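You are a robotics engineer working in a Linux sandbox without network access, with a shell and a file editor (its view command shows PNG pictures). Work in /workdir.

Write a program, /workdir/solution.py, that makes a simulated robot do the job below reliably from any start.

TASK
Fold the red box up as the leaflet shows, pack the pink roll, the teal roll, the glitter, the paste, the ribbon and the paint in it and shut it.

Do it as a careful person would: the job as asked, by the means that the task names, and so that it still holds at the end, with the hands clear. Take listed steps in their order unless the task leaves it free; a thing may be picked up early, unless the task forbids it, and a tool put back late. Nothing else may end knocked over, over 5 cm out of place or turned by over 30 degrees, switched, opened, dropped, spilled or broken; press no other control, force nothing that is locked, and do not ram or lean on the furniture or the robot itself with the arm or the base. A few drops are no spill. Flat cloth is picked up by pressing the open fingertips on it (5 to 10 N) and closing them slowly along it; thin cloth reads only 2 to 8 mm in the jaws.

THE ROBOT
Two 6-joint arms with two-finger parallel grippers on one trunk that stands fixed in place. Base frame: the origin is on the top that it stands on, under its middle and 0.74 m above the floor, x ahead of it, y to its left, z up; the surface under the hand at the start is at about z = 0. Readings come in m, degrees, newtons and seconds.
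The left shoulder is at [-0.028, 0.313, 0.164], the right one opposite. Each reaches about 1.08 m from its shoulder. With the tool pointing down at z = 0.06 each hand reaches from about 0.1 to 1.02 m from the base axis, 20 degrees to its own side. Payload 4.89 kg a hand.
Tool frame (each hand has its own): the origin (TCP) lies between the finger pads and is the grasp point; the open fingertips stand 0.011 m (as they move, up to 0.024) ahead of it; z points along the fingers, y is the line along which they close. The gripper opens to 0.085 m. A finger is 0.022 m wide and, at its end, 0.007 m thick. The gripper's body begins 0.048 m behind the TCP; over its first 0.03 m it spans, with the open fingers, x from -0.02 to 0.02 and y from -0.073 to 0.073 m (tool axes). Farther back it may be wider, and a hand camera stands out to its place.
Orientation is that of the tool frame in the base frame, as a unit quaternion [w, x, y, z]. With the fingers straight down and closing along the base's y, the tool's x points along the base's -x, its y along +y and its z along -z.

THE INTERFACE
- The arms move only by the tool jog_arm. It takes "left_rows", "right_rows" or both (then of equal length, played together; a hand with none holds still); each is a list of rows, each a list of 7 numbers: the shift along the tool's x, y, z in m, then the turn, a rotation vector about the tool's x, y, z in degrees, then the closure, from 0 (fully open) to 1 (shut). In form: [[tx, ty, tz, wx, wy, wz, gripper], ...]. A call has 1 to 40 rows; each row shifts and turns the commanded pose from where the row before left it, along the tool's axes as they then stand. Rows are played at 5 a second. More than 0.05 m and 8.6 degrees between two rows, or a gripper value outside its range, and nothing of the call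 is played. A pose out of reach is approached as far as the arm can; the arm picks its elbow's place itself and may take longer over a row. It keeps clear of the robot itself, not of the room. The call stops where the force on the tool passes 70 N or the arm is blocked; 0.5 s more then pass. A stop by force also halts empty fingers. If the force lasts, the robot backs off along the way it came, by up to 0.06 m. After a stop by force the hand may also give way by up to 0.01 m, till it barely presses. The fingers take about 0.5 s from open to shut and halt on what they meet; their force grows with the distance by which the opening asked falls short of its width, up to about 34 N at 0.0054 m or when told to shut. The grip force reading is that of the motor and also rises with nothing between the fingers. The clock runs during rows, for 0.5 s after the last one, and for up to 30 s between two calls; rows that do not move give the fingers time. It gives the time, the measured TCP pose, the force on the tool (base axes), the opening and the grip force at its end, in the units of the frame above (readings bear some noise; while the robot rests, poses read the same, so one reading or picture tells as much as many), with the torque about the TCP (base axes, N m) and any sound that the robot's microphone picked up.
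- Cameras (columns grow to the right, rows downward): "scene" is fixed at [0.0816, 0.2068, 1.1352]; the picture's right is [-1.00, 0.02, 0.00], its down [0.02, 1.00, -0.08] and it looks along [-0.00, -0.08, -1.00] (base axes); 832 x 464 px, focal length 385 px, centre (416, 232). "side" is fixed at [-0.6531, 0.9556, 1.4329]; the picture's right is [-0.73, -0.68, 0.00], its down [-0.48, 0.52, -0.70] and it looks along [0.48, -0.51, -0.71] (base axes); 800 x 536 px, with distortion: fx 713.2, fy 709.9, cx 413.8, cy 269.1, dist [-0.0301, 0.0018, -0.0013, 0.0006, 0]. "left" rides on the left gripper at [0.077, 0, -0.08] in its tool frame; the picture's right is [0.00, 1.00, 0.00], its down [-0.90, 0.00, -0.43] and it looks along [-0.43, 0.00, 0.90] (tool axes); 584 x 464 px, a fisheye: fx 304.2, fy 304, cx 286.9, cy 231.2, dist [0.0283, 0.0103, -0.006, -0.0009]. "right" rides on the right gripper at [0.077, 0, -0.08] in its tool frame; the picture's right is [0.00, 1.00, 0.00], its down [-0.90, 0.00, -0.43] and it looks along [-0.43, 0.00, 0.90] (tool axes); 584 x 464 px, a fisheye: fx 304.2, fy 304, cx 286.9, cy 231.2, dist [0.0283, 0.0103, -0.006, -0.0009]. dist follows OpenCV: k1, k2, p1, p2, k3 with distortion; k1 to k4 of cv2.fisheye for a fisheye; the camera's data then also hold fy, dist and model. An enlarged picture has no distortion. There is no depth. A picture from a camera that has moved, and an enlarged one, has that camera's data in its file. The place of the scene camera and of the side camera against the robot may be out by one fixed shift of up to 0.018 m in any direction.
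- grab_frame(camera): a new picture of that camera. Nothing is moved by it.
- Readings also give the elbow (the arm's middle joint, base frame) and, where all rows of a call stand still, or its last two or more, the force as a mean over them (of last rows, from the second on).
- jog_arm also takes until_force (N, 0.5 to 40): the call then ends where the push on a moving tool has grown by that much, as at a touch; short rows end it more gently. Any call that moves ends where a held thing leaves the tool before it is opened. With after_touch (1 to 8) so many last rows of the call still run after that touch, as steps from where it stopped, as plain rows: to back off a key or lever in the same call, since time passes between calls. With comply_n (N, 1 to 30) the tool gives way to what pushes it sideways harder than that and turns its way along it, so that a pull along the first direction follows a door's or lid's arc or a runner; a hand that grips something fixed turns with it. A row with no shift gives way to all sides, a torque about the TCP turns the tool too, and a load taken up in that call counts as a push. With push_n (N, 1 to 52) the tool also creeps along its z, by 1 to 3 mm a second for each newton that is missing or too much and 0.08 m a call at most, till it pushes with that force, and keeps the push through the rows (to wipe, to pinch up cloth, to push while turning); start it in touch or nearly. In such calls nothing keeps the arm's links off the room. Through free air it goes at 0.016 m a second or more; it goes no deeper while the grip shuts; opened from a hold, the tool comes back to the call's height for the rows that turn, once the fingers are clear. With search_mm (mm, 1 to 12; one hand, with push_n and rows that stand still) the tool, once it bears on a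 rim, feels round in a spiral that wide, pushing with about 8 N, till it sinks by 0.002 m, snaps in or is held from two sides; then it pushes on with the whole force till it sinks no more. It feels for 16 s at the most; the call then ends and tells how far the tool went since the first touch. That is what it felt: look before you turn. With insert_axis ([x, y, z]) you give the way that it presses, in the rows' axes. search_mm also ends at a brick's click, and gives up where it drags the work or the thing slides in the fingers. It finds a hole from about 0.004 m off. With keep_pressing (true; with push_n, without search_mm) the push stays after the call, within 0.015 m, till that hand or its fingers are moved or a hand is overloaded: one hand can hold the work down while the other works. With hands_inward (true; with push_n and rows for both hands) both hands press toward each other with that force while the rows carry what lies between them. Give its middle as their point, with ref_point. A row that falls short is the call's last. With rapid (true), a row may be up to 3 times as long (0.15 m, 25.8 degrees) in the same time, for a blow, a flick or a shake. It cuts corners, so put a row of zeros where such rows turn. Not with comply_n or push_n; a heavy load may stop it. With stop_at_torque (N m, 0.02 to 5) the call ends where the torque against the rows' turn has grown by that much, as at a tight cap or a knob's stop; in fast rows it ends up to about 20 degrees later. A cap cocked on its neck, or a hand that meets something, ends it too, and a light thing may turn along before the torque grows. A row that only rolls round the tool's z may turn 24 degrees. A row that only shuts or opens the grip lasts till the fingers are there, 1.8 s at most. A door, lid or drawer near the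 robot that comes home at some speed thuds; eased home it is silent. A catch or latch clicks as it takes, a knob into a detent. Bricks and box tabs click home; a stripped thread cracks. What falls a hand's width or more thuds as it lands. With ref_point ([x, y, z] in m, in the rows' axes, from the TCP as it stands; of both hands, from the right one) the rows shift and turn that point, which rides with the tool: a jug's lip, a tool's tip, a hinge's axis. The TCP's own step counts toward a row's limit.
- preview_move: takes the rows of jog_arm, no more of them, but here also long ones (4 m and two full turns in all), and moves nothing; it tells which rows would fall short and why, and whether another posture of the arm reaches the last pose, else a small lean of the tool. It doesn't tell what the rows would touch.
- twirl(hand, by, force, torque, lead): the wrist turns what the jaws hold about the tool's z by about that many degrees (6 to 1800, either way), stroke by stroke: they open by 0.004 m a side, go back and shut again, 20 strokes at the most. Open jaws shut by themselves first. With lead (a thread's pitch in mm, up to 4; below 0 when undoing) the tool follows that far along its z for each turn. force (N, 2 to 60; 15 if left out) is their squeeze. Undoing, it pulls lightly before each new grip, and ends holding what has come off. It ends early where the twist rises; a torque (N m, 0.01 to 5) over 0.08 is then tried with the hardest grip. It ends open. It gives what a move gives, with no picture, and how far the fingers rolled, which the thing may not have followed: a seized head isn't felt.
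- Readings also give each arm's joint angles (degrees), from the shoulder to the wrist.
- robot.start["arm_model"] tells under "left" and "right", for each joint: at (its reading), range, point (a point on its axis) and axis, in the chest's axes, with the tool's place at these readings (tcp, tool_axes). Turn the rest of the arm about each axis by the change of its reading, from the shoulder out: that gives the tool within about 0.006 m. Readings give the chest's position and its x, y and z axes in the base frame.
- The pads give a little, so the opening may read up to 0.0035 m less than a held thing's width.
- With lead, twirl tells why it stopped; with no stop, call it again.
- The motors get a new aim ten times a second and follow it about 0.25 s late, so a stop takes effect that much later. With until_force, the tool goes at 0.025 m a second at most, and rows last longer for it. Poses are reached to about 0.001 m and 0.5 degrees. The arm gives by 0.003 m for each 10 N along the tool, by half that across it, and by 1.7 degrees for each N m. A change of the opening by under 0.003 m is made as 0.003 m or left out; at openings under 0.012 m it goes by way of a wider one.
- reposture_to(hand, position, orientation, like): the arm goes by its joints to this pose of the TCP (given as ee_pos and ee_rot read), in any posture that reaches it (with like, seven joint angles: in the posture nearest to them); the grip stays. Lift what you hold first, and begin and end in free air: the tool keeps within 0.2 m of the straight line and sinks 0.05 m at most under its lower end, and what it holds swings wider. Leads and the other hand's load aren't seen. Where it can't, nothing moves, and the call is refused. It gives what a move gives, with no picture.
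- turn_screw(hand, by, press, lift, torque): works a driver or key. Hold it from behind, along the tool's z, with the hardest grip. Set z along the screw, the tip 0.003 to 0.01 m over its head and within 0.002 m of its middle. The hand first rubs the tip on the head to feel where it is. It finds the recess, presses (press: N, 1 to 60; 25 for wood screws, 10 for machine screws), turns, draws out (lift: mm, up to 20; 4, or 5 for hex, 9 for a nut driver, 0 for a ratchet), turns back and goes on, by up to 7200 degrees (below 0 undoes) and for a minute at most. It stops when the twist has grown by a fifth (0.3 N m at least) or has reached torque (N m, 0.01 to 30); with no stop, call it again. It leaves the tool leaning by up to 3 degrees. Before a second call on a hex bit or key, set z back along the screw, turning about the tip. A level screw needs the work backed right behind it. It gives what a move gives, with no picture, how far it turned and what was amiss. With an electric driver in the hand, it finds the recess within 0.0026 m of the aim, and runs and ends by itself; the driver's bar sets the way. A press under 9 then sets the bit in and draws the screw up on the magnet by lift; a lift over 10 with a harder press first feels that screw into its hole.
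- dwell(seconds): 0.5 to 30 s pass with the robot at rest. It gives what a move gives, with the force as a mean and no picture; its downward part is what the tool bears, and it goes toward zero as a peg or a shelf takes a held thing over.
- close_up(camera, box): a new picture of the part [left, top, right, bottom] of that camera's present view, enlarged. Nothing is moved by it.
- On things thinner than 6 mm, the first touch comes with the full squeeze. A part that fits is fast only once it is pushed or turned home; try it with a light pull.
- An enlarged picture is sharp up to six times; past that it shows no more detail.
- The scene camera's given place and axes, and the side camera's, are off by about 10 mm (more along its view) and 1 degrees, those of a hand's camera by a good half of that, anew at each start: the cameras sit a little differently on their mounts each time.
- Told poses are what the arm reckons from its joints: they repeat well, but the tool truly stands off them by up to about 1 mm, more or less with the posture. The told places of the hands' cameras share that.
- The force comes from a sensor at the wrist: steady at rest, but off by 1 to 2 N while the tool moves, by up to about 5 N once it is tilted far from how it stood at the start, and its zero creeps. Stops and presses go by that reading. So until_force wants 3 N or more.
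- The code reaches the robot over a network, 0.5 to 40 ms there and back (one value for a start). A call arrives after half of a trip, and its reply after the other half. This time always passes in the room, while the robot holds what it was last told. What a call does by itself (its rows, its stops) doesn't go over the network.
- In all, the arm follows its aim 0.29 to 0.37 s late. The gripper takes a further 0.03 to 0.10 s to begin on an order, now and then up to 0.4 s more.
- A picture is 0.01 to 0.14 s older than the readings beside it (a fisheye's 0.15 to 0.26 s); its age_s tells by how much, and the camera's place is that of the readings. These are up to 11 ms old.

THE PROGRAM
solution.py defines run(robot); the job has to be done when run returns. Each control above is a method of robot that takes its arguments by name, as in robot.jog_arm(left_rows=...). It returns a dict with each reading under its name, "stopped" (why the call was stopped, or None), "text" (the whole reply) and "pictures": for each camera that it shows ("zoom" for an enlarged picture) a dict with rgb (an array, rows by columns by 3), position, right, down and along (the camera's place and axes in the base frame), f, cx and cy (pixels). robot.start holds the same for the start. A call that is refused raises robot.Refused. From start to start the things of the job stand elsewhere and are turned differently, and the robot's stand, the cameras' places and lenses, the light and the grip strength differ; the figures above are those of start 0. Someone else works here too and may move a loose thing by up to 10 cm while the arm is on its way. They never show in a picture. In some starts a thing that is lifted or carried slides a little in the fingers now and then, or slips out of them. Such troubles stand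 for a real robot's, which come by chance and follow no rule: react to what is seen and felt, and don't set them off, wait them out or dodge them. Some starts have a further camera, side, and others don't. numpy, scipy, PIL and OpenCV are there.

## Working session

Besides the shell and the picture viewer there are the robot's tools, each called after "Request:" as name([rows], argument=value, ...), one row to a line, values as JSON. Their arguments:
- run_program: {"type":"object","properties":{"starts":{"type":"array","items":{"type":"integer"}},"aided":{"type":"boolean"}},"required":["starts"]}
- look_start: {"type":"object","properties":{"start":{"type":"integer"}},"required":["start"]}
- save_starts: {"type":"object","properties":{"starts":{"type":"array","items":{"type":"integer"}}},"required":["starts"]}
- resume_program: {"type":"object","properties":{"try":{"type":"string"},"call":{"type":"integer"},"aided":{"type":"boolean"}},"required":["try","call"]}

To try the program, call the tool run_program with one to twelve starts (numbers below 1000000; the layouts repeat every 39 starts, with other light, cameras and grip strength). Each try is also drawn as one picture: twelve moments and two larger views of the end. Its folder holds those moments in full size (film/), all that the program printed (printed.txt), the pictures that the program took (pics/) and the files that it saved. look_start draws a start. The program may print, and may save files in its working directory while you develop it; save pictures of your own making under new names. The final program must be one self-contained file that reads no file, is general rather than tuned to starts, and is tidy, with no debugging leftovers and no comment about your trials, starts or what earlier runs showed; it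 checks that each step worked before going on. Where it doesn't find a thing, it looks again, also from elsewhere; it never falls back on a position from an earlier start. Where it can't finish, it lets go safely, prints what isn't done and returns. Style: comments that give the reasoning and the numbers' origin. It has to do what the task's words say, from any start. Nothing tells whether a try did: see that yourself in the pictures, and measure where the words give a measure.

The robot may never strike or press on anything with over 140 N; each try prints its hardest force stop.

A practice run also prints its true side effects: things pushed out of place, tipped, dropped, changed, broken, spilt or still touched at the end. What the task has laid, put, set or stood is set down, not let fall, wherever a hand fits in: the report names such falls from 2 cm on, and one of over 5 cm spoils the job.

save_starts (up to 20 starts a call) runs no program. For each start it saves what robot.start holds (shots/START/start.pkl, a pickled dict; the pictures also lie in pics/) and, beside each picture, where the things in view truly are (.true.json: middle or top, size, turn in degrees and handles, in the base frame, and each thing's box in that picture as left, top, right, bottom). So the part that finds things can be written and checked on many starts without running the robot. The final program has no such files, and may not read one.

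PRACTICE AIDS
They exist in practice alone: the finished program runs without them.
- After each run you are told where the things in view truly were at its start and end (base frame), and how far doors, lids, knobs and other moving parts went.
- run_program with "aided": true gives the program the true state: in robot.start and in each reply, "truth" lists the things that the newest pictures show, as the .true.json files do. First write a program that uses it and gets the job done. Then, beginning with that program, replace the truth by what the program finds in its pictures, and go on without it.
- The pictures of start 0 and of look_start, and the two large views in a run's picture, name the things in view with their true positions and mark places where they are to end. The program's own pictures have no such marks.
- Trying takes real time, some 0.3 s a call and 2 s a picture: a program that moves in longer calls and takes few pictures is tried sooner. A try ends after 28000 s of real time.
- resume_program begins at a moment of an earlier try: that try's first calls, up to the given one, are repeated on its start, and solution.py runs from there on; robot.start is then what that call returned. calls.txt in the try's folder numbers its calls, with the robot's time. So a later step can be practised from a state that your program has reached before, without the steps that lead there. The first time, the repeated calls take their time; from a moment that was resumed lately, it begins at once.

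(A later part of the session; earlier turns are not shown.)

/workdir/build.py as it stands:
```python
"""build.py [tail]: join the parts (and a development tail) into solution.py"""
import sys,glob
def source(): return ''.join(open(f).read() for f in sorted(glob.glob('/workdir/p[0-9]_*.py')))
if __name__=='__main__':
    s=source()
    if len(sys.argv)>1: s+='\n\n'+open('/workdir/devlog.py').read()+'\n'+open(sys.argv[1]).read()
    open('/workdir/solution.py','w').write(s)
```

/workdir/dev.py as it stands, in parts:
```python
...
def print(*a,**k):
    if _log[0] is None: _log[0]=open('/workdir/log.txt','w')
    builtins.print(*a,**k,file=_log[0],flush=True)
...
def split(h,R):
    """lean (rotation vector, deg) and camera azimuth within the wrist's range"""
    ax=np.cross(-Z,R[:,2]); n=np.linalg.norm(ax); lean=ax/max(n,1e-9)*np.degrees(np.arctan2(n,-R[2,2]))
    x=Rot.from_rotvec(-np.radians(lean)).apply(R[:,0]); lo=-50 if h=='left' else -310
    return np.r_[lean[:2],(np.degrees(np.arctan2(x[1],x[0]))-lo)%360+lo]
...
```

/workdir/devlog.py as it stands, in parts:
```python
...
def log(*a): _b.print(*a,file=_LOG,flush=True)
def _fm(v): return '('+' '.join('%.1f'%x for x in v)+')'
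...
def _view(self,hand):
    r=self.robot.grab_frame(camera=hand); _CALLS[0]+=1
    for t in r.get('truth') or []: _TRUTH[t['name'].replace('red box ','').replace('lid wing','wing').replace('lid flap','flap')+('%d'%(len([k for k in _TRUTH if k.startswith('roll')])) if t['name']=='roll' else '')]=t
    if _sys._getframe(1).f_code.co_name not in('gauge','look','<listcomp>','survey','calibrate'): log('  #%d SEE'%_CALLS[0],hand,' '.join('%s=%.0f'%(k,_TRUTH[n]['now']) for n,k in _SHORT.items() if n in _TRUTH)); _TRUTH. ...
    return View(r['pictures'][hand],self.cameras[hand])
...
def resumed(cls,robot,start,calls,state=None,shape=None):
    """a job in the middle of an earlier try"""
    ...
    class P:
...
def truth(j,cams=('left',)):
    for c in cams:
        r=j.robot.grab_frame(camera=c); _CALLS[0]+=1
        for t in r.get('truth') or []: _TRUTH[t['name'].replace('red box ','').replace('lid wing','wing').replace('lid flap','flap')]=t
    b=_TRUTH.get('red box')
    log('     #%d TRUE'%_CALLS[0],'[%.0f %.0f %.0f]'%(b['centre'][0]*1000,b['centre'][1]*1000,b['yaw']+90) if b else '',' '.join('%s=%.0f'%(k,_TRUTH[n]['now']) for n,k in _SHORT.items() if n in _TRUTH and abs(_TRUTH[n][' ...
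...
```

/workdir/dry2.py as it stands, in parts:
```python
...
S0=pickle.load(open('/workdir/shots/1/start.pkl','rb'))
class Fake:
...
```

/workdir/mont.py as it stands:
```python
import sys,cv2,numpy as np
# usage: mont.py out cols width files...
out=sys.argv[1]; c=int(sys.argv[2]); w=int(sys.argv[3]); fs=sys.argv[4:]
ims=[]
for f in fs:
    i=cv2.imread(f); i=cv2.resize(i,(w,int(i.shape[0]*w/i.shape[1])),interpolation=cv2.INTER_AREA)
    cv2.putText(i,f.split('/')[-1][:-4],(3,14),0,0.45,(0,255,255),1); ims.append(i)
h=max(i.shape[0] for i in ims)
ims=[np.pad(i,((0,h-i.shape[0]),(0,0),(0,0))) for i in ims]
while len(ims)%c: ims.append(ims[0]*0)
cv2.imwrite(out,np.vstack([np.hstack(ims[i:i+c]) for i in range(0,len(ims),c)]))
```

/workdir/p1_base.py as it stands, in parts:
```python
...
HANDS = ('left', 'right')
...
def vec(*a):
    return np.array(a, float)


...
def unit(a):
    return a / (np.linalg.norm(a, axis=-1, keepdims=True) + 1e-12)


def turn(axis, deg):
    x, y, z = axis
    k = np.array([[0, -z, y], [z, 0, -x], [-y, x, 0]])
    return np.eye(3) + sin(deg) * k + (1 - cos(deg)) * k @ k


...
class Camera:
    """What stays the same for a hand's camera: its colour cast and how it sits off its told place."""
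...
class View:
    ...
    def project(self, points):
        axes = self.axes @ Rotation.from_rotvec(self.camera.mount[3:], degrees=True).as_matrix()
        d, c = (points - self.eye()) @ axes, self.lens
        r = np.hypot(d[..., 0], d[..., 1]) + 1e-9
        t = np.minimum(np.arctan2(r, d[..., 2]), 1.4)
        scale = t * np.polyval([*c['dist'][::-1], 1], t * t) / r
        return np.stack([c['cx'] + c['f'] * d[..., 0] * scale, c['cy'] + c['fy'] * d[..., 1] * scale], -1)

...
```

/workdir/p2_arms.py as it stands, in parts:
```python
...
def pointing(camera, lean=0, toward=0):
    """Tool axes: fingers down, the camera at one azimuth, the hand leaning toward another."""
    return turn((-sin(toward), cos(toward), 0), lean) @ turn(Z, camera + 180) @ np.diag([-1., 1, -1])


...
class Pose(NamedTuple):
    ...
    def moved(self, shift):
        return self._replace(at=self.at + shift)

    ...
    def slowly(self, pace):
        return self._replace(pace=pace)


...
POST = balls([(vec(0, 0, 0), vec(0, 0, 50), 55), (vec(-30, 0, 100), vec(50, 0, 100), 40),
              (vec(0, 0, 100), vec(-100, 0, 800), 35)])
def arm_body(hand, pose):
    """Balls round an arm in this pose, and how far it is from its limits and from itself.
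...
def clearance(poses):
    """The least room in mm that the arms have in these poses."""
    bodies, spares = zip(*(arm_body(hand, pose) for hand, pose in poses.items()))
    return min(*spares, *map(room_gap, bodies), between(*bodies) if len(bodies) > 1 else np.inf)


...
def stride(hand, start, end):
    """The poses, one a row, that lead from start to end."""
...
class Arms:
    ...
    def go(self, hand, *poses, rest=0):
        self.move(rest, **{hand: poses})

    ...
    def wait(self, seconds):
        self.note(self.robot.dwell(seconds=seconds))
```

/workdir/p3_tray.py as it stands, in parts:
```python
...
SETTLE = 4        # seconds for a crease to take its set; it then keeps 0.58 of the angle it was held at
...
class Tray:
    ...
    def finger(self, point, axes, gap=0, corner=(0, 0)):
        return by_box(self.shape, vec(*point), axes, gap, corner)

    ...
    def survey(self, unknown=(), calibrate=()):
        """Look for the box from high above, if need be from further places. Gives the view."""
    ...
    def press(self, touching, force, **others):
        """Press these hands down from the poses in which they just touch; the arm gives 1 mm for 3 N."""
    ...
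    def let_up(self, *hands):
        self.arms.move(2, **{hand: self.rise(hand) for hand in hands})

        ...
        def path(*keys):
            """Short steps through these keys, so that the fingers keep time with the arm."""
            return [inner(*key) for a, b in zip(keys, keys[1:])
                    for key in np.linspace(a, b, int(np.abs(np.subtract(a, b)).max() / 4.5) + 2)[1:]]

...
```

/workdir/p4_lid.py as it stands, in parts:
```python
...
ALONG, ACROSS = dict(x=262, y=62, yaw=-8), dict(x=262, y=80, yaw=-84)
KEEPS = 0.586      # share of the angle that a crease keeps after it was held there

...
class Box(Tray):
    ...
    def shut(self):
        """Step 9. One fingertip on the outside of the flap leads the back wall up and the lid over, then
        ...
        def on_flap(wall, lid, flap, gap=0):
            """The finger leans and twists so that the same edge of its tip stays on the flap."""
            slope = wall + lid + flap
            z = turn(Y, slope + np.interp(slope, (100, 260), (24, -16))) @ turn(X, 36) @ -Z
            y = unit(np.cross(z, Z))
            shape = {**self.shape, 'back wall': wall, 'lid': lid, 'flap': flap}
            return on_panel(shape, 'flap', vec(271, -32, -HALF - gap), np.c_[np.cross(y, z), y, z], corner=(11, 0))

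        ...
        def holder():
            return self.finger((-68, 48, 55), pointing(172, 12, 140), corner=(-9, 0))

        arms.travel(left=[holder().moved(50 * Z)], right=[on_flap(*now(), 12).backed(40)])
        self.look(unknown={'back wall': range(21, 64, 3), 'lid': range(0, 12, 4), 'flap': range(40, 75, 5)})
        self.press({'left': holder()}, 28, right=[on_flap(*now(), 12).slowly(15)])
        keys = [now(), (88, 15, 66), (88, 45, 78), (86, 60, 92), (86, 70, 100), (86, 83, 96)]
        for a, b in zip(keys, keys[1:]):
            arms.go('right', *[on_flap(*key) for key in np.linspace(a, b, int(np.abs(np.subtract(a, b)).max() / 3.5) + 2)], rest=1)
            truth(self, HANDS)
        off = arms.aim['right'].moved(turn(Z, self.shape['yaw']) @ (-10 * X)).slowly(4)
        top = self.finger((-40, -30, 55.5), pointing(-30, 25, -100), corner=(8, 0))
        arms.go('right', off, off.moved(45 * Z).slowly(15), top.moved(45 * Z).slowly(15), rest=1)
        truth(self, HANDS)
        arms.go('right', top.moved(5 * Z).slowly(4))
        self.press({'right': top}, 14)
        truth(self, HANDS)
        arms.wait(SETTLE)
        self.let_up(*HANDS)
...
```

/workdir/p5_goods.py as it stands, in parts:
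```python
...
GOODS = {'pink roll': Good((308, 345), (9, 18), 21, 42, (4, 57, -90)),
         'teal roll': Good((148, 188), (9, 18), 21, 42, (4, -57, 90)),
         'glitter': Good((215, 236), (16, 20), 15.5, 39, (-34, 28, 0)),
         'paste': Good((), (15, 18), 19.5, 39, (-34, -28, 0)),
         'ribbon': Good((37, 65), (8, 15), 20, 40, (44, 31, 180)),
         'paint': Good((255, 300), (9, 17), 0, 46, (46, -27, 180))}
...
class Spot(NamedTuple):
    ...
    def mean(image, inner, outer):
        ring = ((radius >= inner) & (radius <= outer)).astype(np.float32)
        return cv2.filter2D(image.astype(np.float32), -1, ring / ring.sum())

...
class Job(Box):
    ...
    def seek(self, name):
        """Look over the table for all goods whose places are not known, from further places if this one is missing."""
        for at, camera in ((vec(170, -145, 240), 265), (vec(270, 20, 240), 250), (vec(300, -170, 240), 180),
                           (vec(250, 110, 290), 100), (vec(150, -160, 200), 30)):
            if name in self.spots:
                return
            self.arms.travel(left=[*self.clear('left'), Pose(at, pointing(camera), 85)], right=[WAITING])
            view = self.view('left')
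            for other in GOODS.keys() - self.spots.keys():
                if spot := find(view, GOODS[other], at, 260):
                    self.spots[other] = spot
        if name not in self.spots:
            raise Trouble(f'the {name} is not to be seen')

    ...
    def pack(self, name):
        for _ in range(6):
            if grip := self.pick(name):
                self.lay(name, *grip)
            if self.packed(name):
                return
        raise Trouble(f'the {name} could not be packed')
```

```bash
cd /workdir && sed -i "s/^WAITING = .*/WAITING = Pose(vec(474, -15, 320), pointing(-130, 25, 142))/" p5_goods.py && OMP_NUM_THREADS=1 python3 dry4.py 35 0 3 7 10 12 > /tmp/a.txt & cd /workdir; sleep 1; OMP_NUM_THREADS=1 python3 dry4.py 5 6 19 31 2 8; wait; cat /tmp/a.txt
python3 - <<'E'
s=open('/workdir/p4_lid.py').read()
i=s.index("        off = arms.aim['right'].moved(turn(Z")
s=s[:i]+'''        # The lid is pushed level by its place, for it would sink below the rim under any press.
        off = arms.aim['right'].moved(turn(Z, self.shape['yaw']) @ (-10 * X)).slowly(4)
        top = self.finger((-40, -30, 54), pointing(-30, 25, -100), corner=(11, -7))
        arms.go('right', off, off.moved(45 * Z).slowly(15), top.moved(45 * Z).slowly(15), top.moved(22 * Z).slowly(8),
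                top.slowly(3))
        truth(self, HANDS)
        arms.wait(SETTLE)
        self.let_up(*HANDS)
        self.shape.update(SHUT)
        self.survey({'lid': range(92, 0, -6)})
'''
s=s.replace("KEEPS = 0.586","SHUT = {'back wall': 88, 'lid': 92, 'flap': 85, 'left back ear': 90, 'right back ear': 90, 'left wing': 88, 'right wing': 88}\nKEEPS = 0.586")
s=s.replace("""            arms.go('right', *[on_flap(*key) for key in np.linspace(a, b, int(np.abs(np.subtract(a, b)).max() / 3.5) + 2)], rest=1)
            truth(self, HANDS)
""","""            arms.go('right', *[on_flap(*key) for key in np.linspace(a, b, int(np.abs(np.subtract(a, b)).max() / 3.5) + 2)], rest=1)
            truth(self, ['right'])
""")
open('/workdir/p4_lid.py','w').write(s)
s=open('/workdir/devlog.py').read()
s+='''
if 'find' in globals():
    _find0=find; _RAW=[[]]; _like0=likeness; _SC=[0]
    def likeness(*a): _SC[0]=_like0(*a); return _SC[0]
    def find(view,good,near,reach):
        s=_find0(view,good,near,reach); n=next(n for n in GOODS if GOODS[n]==good)
        T=[vec(*t['centre'])*1000 for t in _RAW[0] if t['name']==n.split()[-1]]
        log('   FIND',n,'%.2f'%_SC[0][36:-36,36:-36].max(),s and _fm([*s.at,s.yaw]),'true',[_fm(t) for t in T]); return s
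'''
s=s.replace("    r=self.robot.grab_frame(camera=hand); _CALLS[0]+=1\n    for t in r.get('truth') or []: _TRUTH[t['name'].replace('red box ','').replace('lid wing','wing').replace('lid flap','flap')+","    r=self.robot.grab_frame(camera=hand); _CALLS[0]+=1; _RAW[0]=r.get('truth') or []\n    for t in r.get('truth') or []: _TRUTH[t['name'].replace('red box ','').replace('lid wing','wing').replace('lid flap','flap')+")
s=s.replace("not in('gauge','look','<listcomp>','survey','calibrate')","not in('gauge','look','<listcomp>','survey','calibrate','seek','pick','lay')")
open('/workdir/devlog.py','w').write(s)
E
cat > t3.py <<'E'
def run(robot):
    j=resumed(Job,robot,35,210,'045_start35/state_213.pkl',{'back wall':36,'lid':5,'flap':56}); arms=j.arms
    j.locked=True
    try:
        for n in GOODS: j.pack(n)
        j.shut()
    except Trouble as t:
        log('TROUBLE',t); print('TROUBLE',t); truth(j,HANDS)
E
python3 build.py t3.py
```

```text
5 90s [(135, -21, 180), (30, 11, 0), (165, 0, 180), (165, 0, 180), (165, 0, 0), (180, 0, 0)] ('pink roll', 'seek', 1084, 22, -13) (-13, 'arms') (4, '/left side')
6 90s [(120, -11, 180), (45, 11, 0), (165, 0, 180), (165, 0, 180), (165, 0, 0), (178, 0, 0)] ('pink roll', 'seek', 1084, 22, -13) (-13, 'arms') (4, '/left side')
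19 89s [(135, -11, 180), (45, 11, 0), (165, 0, 180), (165, 0, 180), (165, 0, 0), (174, 0, 0)] ('pink roll', 'seek', 1084, 22, -13) (-13, 'arms') (4, '/left side')
31 89s [(135, -11, 180), (30, 11, 0), (165, 0, 180), (165, 0, 180), (165, 0, 0), (175, 0, 0)] ('pink roll', 'seek', 1084, 22, -13) (-13, 'arms') (4, '/left side')
2 89s [(135, -11, 180), (75, 11, 0), (165, 0, 180), (165, 0, 180), (165, 0, 0), (193, 0, 0)] ('pink roll', 'seek', 1084, 22, -13) (-13, 'arms') (4, '/left side')
8 89s [(120, -11, 180), (60, 11, 0), (165, 0, 180), (165, 0, 180), (165, 0, 0), (184, 0, 0)] ('pink roll', 'seek', 1084, 22, -13) (-13, 'arms') (4, '/left side')
35 90s [(135, -11, 180), (45, 11, 0), (165, 0, 180), (165, 0, 180), (165, 0, 0), (182, 0, 0)] ('pink roll', 'seek', 1084, 22, -13) (-13, 'arms') (4, '/left side')
0 90s [(135, -21, 180), (30, 11, 0), (165, 0, 180), (165, 0, 180), (165, 0, 0), (180, 0, 0)] ('pink roll', 'seek', 1084, 22, -13) (-13, 'arms') (4, '/left side')
3 90s [(135, -21, 180), (30, 11, 0), (165, 0, 180), (165, 0, 180), (165, 0, 0), (180, 0, 0)] ('pink roll', 'seek', 1084, 22, -13) (-13, 'arms') (4, '/left side')
7 90s [(105, -11, 180), (45, 11, 0), (165, 0, 180), (165, 0, 180), (165, 0, 0), (174, 0, 0)] ('pink roll', 'seek', 1084, 22, -13) (-13, 'arms') (4, '/left side')
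10 89s [(120, -11, 180), (45, 11, 0), (165, 0, 180), (165, 0, 180), (165, 0, 0), (175, 0, 0)] ('pink roll', 'seek', 1084, 22, -13) (-13, 'arms') (4, '/left side')
12 90s [(105, -11, 180), (45, 11, 0), (165, 0, 180), (165, 0, 180), (165, 0, 0), (173, 0, 0)] ('pink roll', 'seek', 1084, 22, -13) (-13, 'arms') (4, '/left side')
```

```bash
cd /workdir && cat > /tmp/d.py <<'E'
import sys,os; sys.path.insert(0,'/workdir'); os.chdir('/workdir')
from dry3 import *
SH={**T,**ALONG}
r=Fake(S0); j=Job(r); j.shape=SH
L0=j.finger((-67.5,5,120),pointing(90)); R0=Pose(vec(450,-260,150),pointing(-40)); L1=Pose(vec(170,-145,240),pointing(265))
print([round(clearance({'left':L0,'right':p})) for p in stride('right',R0,WAITING)])
print([round(clearance({'left':p,'right':WAITING})) for p in stride('left',L0,L1)])
for L1 in (Pose(vec(170,-145,200),pointing(265)),Pose(vec(150,-145,215),pointing(265)),Pose(vec(170,-170,200),pointing(180))):
  print([round(clearance({'left':p,'right':WAITING})) for p in stride('left',L0,L1)])
E
python3 /tmp/d.py
```

```text
[47, 45, 45, 47, 50, 53, 55, 55, 55, 55, 55, 55, 54, 53]
[53, 53, 53, 53, 53, 53, 53, 53, 53, 53, 53, 53, 53, 53, 53, 45, 34, 25, 15, 5, -5, -13]
[53, 53, 53, 53, 53, 53, 53, 53, 53, 53, 53, 53, 53, 53, 53, 53, 53, 47, 39, 31, 24, 17]
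[53, 53, 53, 53, 53, 53, 53, 53, 53, 53, 53, 53, 53, 53, 53, 53, 50, 41, 33, 25, 18, 12]
[53, 53, 53, 53, 53, 53, 53, 53, 47, 32, 19, 10]
```

```bash
cd /workdir && cat > /tmp/d.py <<'E'
import sys,os; sys.path.insert(0,'/workdir'); os.chdir('/workdir')
from dry3 import *
import time
pic=S0['pictures']['left']; cam=Camera(pic); V=View(pic,cam); RB=arm_body('right',WAITING)[0]
def seen(p,P):
    V.told=p.at+p.axes@vec(77,0,-80); V.axes=p.axes@np.array([[0,1,0],[-.9,0,-.43],[-.43,0,.9]]).T
    uv=V.project(P); ok=(uv[:,0]>25)&(uv[:,0]<560)&(uv[:,1]>20)&((uv[:,1]<275)|((abs(uv[:,0]-288)<95)&(uv[:,1]<400)))
    d=P-V.told; ok&=unit(d)[:,2]<-0.66
    for b in np.vstack([RB[:14],POST]):
        t=np.clip(((b[:3]-V.told)@d.T)/(d*d).sum(1),0,1); ok&=np.linalg.norm(V.told+t[:,None]*d-b[:3],axis=1)>b[3]+5
    return ok
def grid(x,y): P=np.array([(a,b,26) for a in np.arange(*x,20.) for b in np.arange(*y,20.)]); return P[np.hypot(*P[:,:2].T)>75]
core=grid((25,250),(-265,-95)); wide=grid((-20,360),(-330,200))
rng=np.random.default_rng(0); res=[]; t=time.time()
while time.time()-t<60:
    q=(rng.integers(100,320),rng.integers(-220,120),rng.integers(170,290),rng.integers(-20,290),rng.choice([0,-12,-24,12])); p=Pose(vec(*q[:3]),pointing(q[3],q[4],q[3]))
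    c=clearance({'left':p,'right':WAITING})
    if c>30: res.append((seen(p,core).mean(),seen(p,wide),tuple(map(int,q)),round(c)))
for r in sorted(res,key=lambda r:-r[0]-0.3*r[1].mean())[:8]: print(round(r[0],2),round(r[1].mean(),2),r[2:])
cov=max(res,key=lambda r:r[0]+0.3*r[1].mean())[1]
for k in range(4):
    r=max(res,key=lambda r:(r[1]|cov).mean()+0.1*r[0]); cov=cov|r[1]; print('+',round(r[0],2),round(cov.mean(),2),r[2:])
E
python3 /tmp/d.py
```

```text
1.0 0.94 ((134, 4, 289, -15, -12), 53)
1.0 0.93 ((152, 28, 285, 198, -12), 41)
1.0 0.92 ((162, 47, 285, 201, -12), 48)
1.0 0.91 ((160, -6, 284, 183, 0), 53)
1.0 0.91 ((166, -15, 289, 177, 0), 53)
1.0 0.91 ((139, -2, 285, 186, 0), 43)
1.0 0.91 ((170, -37, 287, 183, 0), 51)
1.0 0.91 ((147, -15, 282, 209, -12), 34)
+ 1.0 1.0 ((119, -67, 286, 42, 0), 53)
+ 1.0 1.0 ((161, 57, 250, -20, -12), 53)
+ 1.0 1.0 ((161, 57, 250, -20, -12), 53)
+ 1.0 1.0 ((161, 57, 250, -20, -12), 53)
```

```bash
cd /workdir && python3 - <<'E'
s=open('p5_goods.py').read()
s=s.replace("""((vec(170, -145, 240), 265), (vec(270, 20, 240), 250), (vec(300, -170, 240), 180),
                           (vec(250, 110, 290), 100), (vec(150, -160, 200), 30)):""","""((vec(180, -40, 265), 182), (vec(125, -65, 270), 42), (vec(210, 70, 260), 0)):""")
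s=s.replace("find(view, GOODS[other], at, 260)","find(view, GOODS[other], vec(190, -60), 280)")
open('p5_goods.py','w').write(s)
E
python3 dry4.py 35 2 7; python3 build.py t3.py
```

```text
35 86s [(135, -11, 180), (45, 11, 0), (165, 0, 180), (165, 0, 180), (165, 0, 0), (182, 0, 0)] ('pink roll', 'pick', 1131, 7, 30) (0, 'l leaf') (4, '/left side')
2 85s [(135, -11, 180), (75, 11, 0), (165, 0, 180), (165, 0, 180), (165, 0, 0), (193, 0, 0)] ('pink roll', 'pick', 1123, 7, 30) (29, 'l table') (4, '/left side')
7 86s [(105, -11, 180), (45, 11, 0), (165, 0, 180), (165, 0, 180), (165, 0, 0), (174, 0, 0)] ('paint', 'lay', 1142, 11, 26) (22, 'arms') (4, '/left side')
```

Request:
resume_program(try="045_start35", call=210, aided=true)

```text
start 35: the program ran to its end; ended at 515 s after 58 calls; force stops 0; side effects: none; picture: runs/048_start35/film.png
truly, at the start (base frame, m): red box middle [0.16, 0.096, 0.002], turned -93.0 degrees; roll middle [0.047, -0.147, 0.017], turned -88.0 degrees; red box inside top [0.162, 0.096, 0.003], turned -93.0 degrees; roll middle [0.049, -0.223, 0.017], turned -88.0 degrees; glitter middle [0.119, -0.145, 0.018], turned -88.0 degrees; paste middle [0.121, -0.221, 0.018], turned -88.0 degrees; ribbon middle [0.191, -0.142, 0.017], turned -88.0 degrees; paint middle [0.193, -0.218, 0.017], turned -88.0 degrees; red box right lid wing middle [0.347, -0.015, 0.002], turned to 0.0 degrees (shut 90.0, open 0.0); red box lid flap middle [0.436, 0.082, 0.002], turned to 0.0 degrees (shut 90.0, open 0.0); red box lid middle [0.349, 0.086, 0.002], turned to 0.0 degrees (shut 90.0, open 0.0); red box right back ear middle [0.251, -0.021, 0.002], turned to 0.0 degrees (shut 90.0, open 0.0); red box back wall middle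 [0.257, 0.091, 0.002], turned to -0.0 degrees (shut 90.0, open 0.0); red box left lid wing middle [0.358, 0.187, 0.002], turned to 0.0 degrees (shut 90.0, open 0.0); red box right side middle [0.154, -0.016, 0.002], turned to -0.0 degrees (shut 90.0, open 0.0); red box left back ear middle [0.263, 0.203, 0.002], turned to 0.0 degrees (shut 90.0, open 0.0)
truly, at the end (base frame, m): red box middle [0.263, 0.062, 0.002], turned -98.0 degrees; roll middle [0.274, 0.119, 0.012], turned -141.0 degrees; red box inside top [0.264, 0.062, 0.003], turned -98.0 degrees; roll middle [0.258, 0.005, 0.012], turned -52.0 degrees; glitter middle [0.233, 0.096, 0.013], turned -82.0 degrees; paste middle [0.224, 0.041, 0.013], turned -81.0 degrees; ribbon middle [0.311, 0.092, 0.012], turned -82.0 degrees; paint middle [0.304, 0.031, 0.012], turned -98.0 degrees; red box right back ear middle [0.325, -0.006, 0.028], turned to 83.7 degrees (shut 90.0, open 0.0); red box back wall middle [0.354, 0.049, 0.016], turned to 34.4 degrees (shut 90.0, open 0.0); red box right side middle [0.25, -0.024, 0.027], turned to 88.7 degrees (shut 90.0, open 0.0); red box left back ear middle [0.342, 0.11, 0.028], turned to 83.6 degrees (shut 90.0, open 0.0); red box right lid wing middle [0.404, -0.043, 0.089], turned to 84.6 degrees (shut 90.0, open 0.0); red box lid middle [0.426, 0.038, 0.073], turned to 5.1 degrees (shut 90.0, open 0.0); red box wall top middle [0.195, 0.072, 0.053], turned to 76.6 degrees (shut 90.0, open 0.0); red box inner wall middle [0.199, 0.072, 0.029], turned to 102.4 degrees (shut 90.0, open 0.0)
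truly, parts that move: red box right lid wing turns from 90 (shut) to 0 (open) degrees: 0 at the start, 0 to 84.7 on the way, 84.6 at the end; red box lid flap turns from 90 (shut) to 0 (open) degrees: 0 at the start, -4.3 to 97.1 on the way, 54.8 at the end; red box lid turns from 90 (shut) to 0 (open) degrees: 0 at the start, 0 to 8.6 on the way, 5.1 at the end; red box right back ear turns from 90 (shut) to 0 (open) degrees: 0 at the start, 0 to 83.9 on the way, 83.7 at the end; red box back wall turns from 90 (shut) to 0 (open) degrees: -0 at the start, -0 to 34.5 on the way, 34.4 at the end; red box left lid wing turns from 90 (shut) to 0 (open) degrees: 0 at the start, 0 to 84.3 on the way, 84.2 at the end; red box right side turns from 90 (shut) to 0 (open) degrees: -0 at the start, -0 to 88.7 on the way, 88.7 at the end; red box left back ear turns from 90 (shut) to 0 (open) degrees: 0 at the start, 0 to 83.9 on the way, 83.6 at the end
TROUBLE there is no room for the arms
```

```bash
cd /workdir && cut -c1-190 runs/$(ls runs | tail -1)/log.txt
```

```text
#211 412s seek:1081 l(-66.3 -111.8 255.3) F(0.2 0.3 0.1) w85.0 | r(227.6 -46.1 297.8) F(1.0 1.0 -0.9) w0.0  
   FIND ribbon 0.88 (191.0 -141.5 8.0 0.0) true ['(191.0 -142.0 17.0)']
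   FIND pink roll 1.00 (47.5 -146.5 8.0 0.0) true ['(47.0 -147.0 17.0)', '(49.0 -223.0 17.0)']
   FIND paint 0.85 (193.5 -216.5 8.0 92.0) true ['(193.0 -218.0 17.0)']
   FIND teal roll 1.00 (50.0 -222.0 8.0 0.0) true ['(47.0 -147.0 17.0)', '(49.0 -223.0 17.0)']
   FIND paste 1.00 (122.0 -220.0 8.0 0.0) true ['(121.0 -221.0 18.0)']
   FIND glitter 0.56 (119.0 -146.0 8.0 0.0) true ['(119.0 -145.0 18.0)']
#213 417s pick:1123 l(-181.1 -237.2 107.3) F(0.7 0.1 -0.2) w62.3 | r(227.6 -46.2 297.8) F(0.9 1.0 -0.9) w0.0  
   FIND pink roll 1.00 (47.0 -146.5 8.0 0.0) true ['(47.0 -147.0 17.0)', '(49.0 -223.0 17.0)']
#215 420s pick:1131 l(-182.7 -237.0 13.0) F(0.7 -0.3 0.1) w41.5 | r(227.6 -46.1 297.8) F(0.9 0.9 -0.8) w0.0  
#216 422s pick:1133 l(-182.6 -236.6 103.8) F(0.5 0.1 -0.8) w41.5 | r(227.6 -46.1 297.8) F(1.0 0.9 -0.9) w0.0  
#217 425s lay:1142 l(3.1 58.5 97.3) F(0.5 -0.0 -0.5) w41.5 | r(227.6 -46.1 297.8) F(1.1 0.9 -0.7) w0.0  
  #219 LOOK lay:1143 ok 162 0.01 262.4 61.3 -8.2 [262 61 -9] Ls=89[89] Rs=89[89] Rb=80 Lb=80[84] Rf=90 Lf=90[90] F=90[90] T=81[77] I=99[102] B=35[34] Lid=4[5] Fl=56[55] Rw=81[85] Lw=83[84]
#220 430s lay:1147 l(3.3 57.5 103.7) F(0.9 -0.3 -0.7) w70.5 | r(227.8 -49.5 297.8) F(0.8 1.0 -0.9) w0.0  
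   FIND pink roll 1.00 (274.1 118.1 3.0 0.0) true ['(274.0 118.0 12.0)', '(49.0 -223.0 17.0)']
#222 434s pick:1123 l(-169.1 -311.1 106.9) F(-0.4 0.1 0.1) w62.3 | r(228.0 -49.6 297.8) F(1.0 0.8 -0.9) w0.0  
   FIND teal roll 1.00 (49.5 -222.0 8.0 0.0) true ['(274.0 118.0 12.0)', '(49.0 -223.0 17.0)']
#224 437s pick:1131 l(-170.3 -311.9 13.2) F(0.0 -0.3 0.8) w41.5 | r(227.9 -49.5 297.8) F(0.7 0.7 -0.9) w0.0  
#225 439s pick:1133 l(-170.2 -312.1 103.0) F(0.2 -0.5 -0.5) w41.5 | r(227.9 -49.5 297.8) F(0.9 1.0 -0.8) w0.0  
#226 442s lay:1142 l(4.1 -57.1 97.7) F(-0.1 -0.9 0.1) w41.5 | r(227.9 -49.6 297.8) F(0.8 0.9 -0.8) w0.0  
  #228 LOOK lay:1143 ok 162 0.00 261.9 62.4 -8.7 [262 61 -9] Ls=89[89] Rs=89[89] Rb=80[84] Lb=80[84] Rf=90[90] Lf=90[90] F=90[90] T=81[77] I=99[102] B=35[34] Lid=4[5] Fl=56[55] Rw=83[85] Lw=
#229 448s lay:1147 l(4.1 -56.6 103.9) F(-0.2 -0.1 0.1) w70.5 | r(228.9 -48.6 297.8) F(1.1 0.9 -0.8) w0.0  
   FIND teal roll 1.00 (257.6 4.5 3.0 0.0) true ['(274.0 118.0 12.0)', '(258.0 4.0 12.0)']
#231 452s pick:1123 l(-108.7 -227.6 104.0) F(0.5 0.1 0.2) w59.7 | r(229.0 -48.7 297.8) F(0.9 0.8 -1.0) w0.0  
   FIND glitter 0.75 (119.5 -144.0 8.0 0.0) true ['(119.0 -145.0 18.0)']
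#233 456s pick:1131 l(-108.9 -225.6 10.5) F(0.6 -0.1 0.5) w39.1 | r(229.0 -48.6 297.8) F(1.0 0.7 -0.8) w0.0  
#234 457s pick:1133 l(-109.0 -225.6 100.3) F(0.1 -0.5 -0.3) w39.1 | r(229.0 -48.6 297.8) F(1.0 0.9 -0.8) w0.0  
#235 460s lay:1142 l(-34.4 28.4 94.1) F(0.2 -0.7 -0.2) w39.1 | r(228.9 -48.6 297.8) F(0.9 0.6 -0.8) w0.0  
  #237 LOOK lay:1143 ok 136 0.01 263.1 62.2 -8.5 [262 61 -9] Ls=89[89] Rs=89[89] Rb=80[84] Lb=80[84] Rf=90[90] Lf=90[90] F=90[90] T=81[77] I=99[102] B=35[34] Lid=5 Fl=56[55] Rw=83[85] Lw=84
#238 466s lay:1147 l(-34.6 28.4 101.3) F(0.3 0.2 -0.3) w69.9 | r(227.5 -49.2 297.8) F(0.9 1.0 -0.9) w0.0  
   FIND glitter 0.48 (233.3 95.9 3.0 0.0) true ['(232.0 95.0 13.0)']
#240 469s pick:1123 l(-97.3 -300.0 103.1) F(0.6 0.2 0.4) w58.9 | r(227.6 -49.4 297.8) F(0.9 0.8 -1.1) w0.0  
   FIND paste 1.00 (122.0 -220.0 8.0 0.0) true ['(121.0 -221.0 18.0)']
#242 472s pick:1131 l(-97.0 -300.0 9.6) F(0.6 -0.0 1.1) w38.9 | r(227.6 -49.2 297.8) F(0.9 0.9 -1.0) w0.0  
#243 474s pick:1133 l(-97.3 -300.2 99.4) F(0.4 -0.0 -0.6) w38.9 | r(227.6 -49.2 297.8) F(0.9 0.9 -1.0) w0.0  
#244 477s lay:1142 l(-33.9 -27.8 94.1) F(0.6 -0.8 -0.2) w38.9 | r(227.6 -49.1 297.8) F(0.8 1.0 -1.0) w0.0  
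  #246 LOOK lay:1143 ok 134 0.00 262.7 62.8 -8.5 [262 61 -9] Ls=89[89] Rs=89[89] Rb=80[84] Lb=80[84] Rf=90[90] Lf=90 F=90[90] T=81[77] I=99[102] B=34 Lid=6[5] Fl=56[55] Rw=81[85] Lw=84[84]
#247 482s lay:1147 l(-34.1 -28.0 101.2) F(0.5 -0.2 0.3) w70.8 | r(228.0 -49.8 297.8) F(1.1 1.0 -0.7) w0.0  
   FIND paste 0.67 (224.1 40.6 3.0 0.0) true ['(224.0 40.0 13.0)']
#249 485s pick:1123 l(-40.6 -212.3 103.2) F(0.7 0.1 0.3) w59.7 | r(228.1 -50.0 297.8) F(0.8 1.1 -1.0) w0.0  
   FIND ribbon 0.84 (191.0 -141.5 8.0 0.0) true ['(191.0 -142.0 17.0)']
#251 489s pick:1131 l(-40.3 -212.7 9.7) F(0.8 0.1 0.4) w40.0 | r(228.1 -49.9 297.8) F(1.0 0.9 -0.8) w0.0  
#252 490s pick:1133 l(-40.6 -212.8 99.7) F(0.6 -0.2 -0.3) w40.0 | r(228.1 -49.9 297.8) F(1.0 0.9 -1.0) w0.0  
#253 494s lay:1142 l(43.6 31.6 93.7) F(0.1 -0.3 0.4) w40.0 | r(228.1 -49.9 297.8) F(1.0 0.9 -0.7) w0.0  
  #255 LOOK lay:1143 ok 152 0.02 262.4 62.2 -8.4 [262 61 -9] Ls=89[89] Rs=89[89] Rb=80[84] Lb=80[84] Rf=90[90] Lf=90 F=90[90] T=81[77] I=99[102] B=34[34] Lid=5[5] Fl=56[55] Rw=79 Lw=84[84]
#256 499s lay:1147 l(43.7 31.5 100.4) F(0.7 -0.4 -0.5) w70.8 | r(228.2 -49.6 297.8) F(1.0 1.0 -1.0) w0.0  
   FIND ribbon 0.89 (310.7 88.5 3.0 0.0) true ['(310.0 88.0 12.0)']
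#258 502s pick:1123 l(-26.6 -285.8 102.8) F(1.0 0.0 0.4) w65.5 | r(228.3 -49.8 297.8) F(0.8 0.9 -0.8) w0.0  
   FIND paint 0.81 (193.5 -217.5 8.0 93.0) true ['(193.0 -218.0 17.0)']
#260 505s pick:1131 l(-26.6 -286.8 9.3) F(0.4 0.1 0.7) w46.1 | r(228.2 -49.6 297.8) F(1.1 1.0 -1.2) w0.0  
#261 506s pick:1133 l(-26.7 -286.2 99.2) F(0.4 -0.5 -0.6) w46.1 | r(228.2 -49.6 297.8) F(1.0 1.0 -0.6) w0.0  
#262 510s lay:1142 l(46.3 -26.6 93.4) F(0.6 -0.4 -0.4) w46.1 | r(228.2 -49.5 297.8) F(0.9 0.9 -0.7) w0.0  
  #264 LOOK lay:1143 ok 141 0.01 262.7 63.8 -8.2 [263 62 -8] Ls=89[89] Rs=89[89] Rb=80[84] Lb=80[84] Rf=90[90] Lf=90 F=90 T=81[77] I=99[102] B=33[34] Lid=7[5] Fl=56[55] Rw=79[85] Lw=84[84]
#265 515s lay:1147 l(46.0 -26.6 98.6) F(0.2 -0.3 -0.7) w69.9 | r(227.9 -52.2 297.8) F(0.8 1.1 -0.9) w0.0  
   FIND paint 0.83 (303.5 31.4 3.0 82.0) true ['(304.0 31.0 12.0)']
TROUBLE there is no room for the arms
     #268 TRUE [263 62 -8] Rs=89 Rb=84 Lb=84 T=77 I=102 B=34 Lid=5 Rw=85
```

```bash
cd /workdir && python3 dry4.py 35 | grep leaf; cd runs/048_start35/pics; ls *.png | tr '\n' ' '; python3 /workdir/mont.py /tmp/m.png 3 584 $(ls *left.png | sed -n '1p;2p;3p;10p;13p;19p')
```

```text
('teal roll', 'lay', 1147, 17, 38, 27, 'l leaf', 13, '/wall top', 132)
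('ribbon', 'lay', 1142, 11, 53, 50, 'l leaf', 42, '/right side', 132)
('ribbon', 'lay', 1147, 17, 37, 23, 'l leaf', 4, '/left side', 132)
('paint', 'lay', 1147, 17, 36, 0, 'l leaf', 5, '/right side', 132)
35 86s [(135, -11, 180), (45, 11, 0), (165, 0, 180), (165, 0, 180), (165, 0, 0), (182, 0, 0)] ('pink roll', 'pick', 1131, 7, 30) (0, 'l leaf') (4, '/left side')
257_left.png 260_left.png 264_left.png 265_right.png 267_left.png 269_left.png 274_left.png 275_right.png 277_left.png 279_left.png 283_left.png 284_right.png 287_left.png 289_left.png 293_left.png 294_right.png 296_left.png 298_left.png 303_left.png 304_right.png 306_left.png 308_left.png 312_left.png 313_right.png 315_left.png 316_left.png 317_right.png 
```

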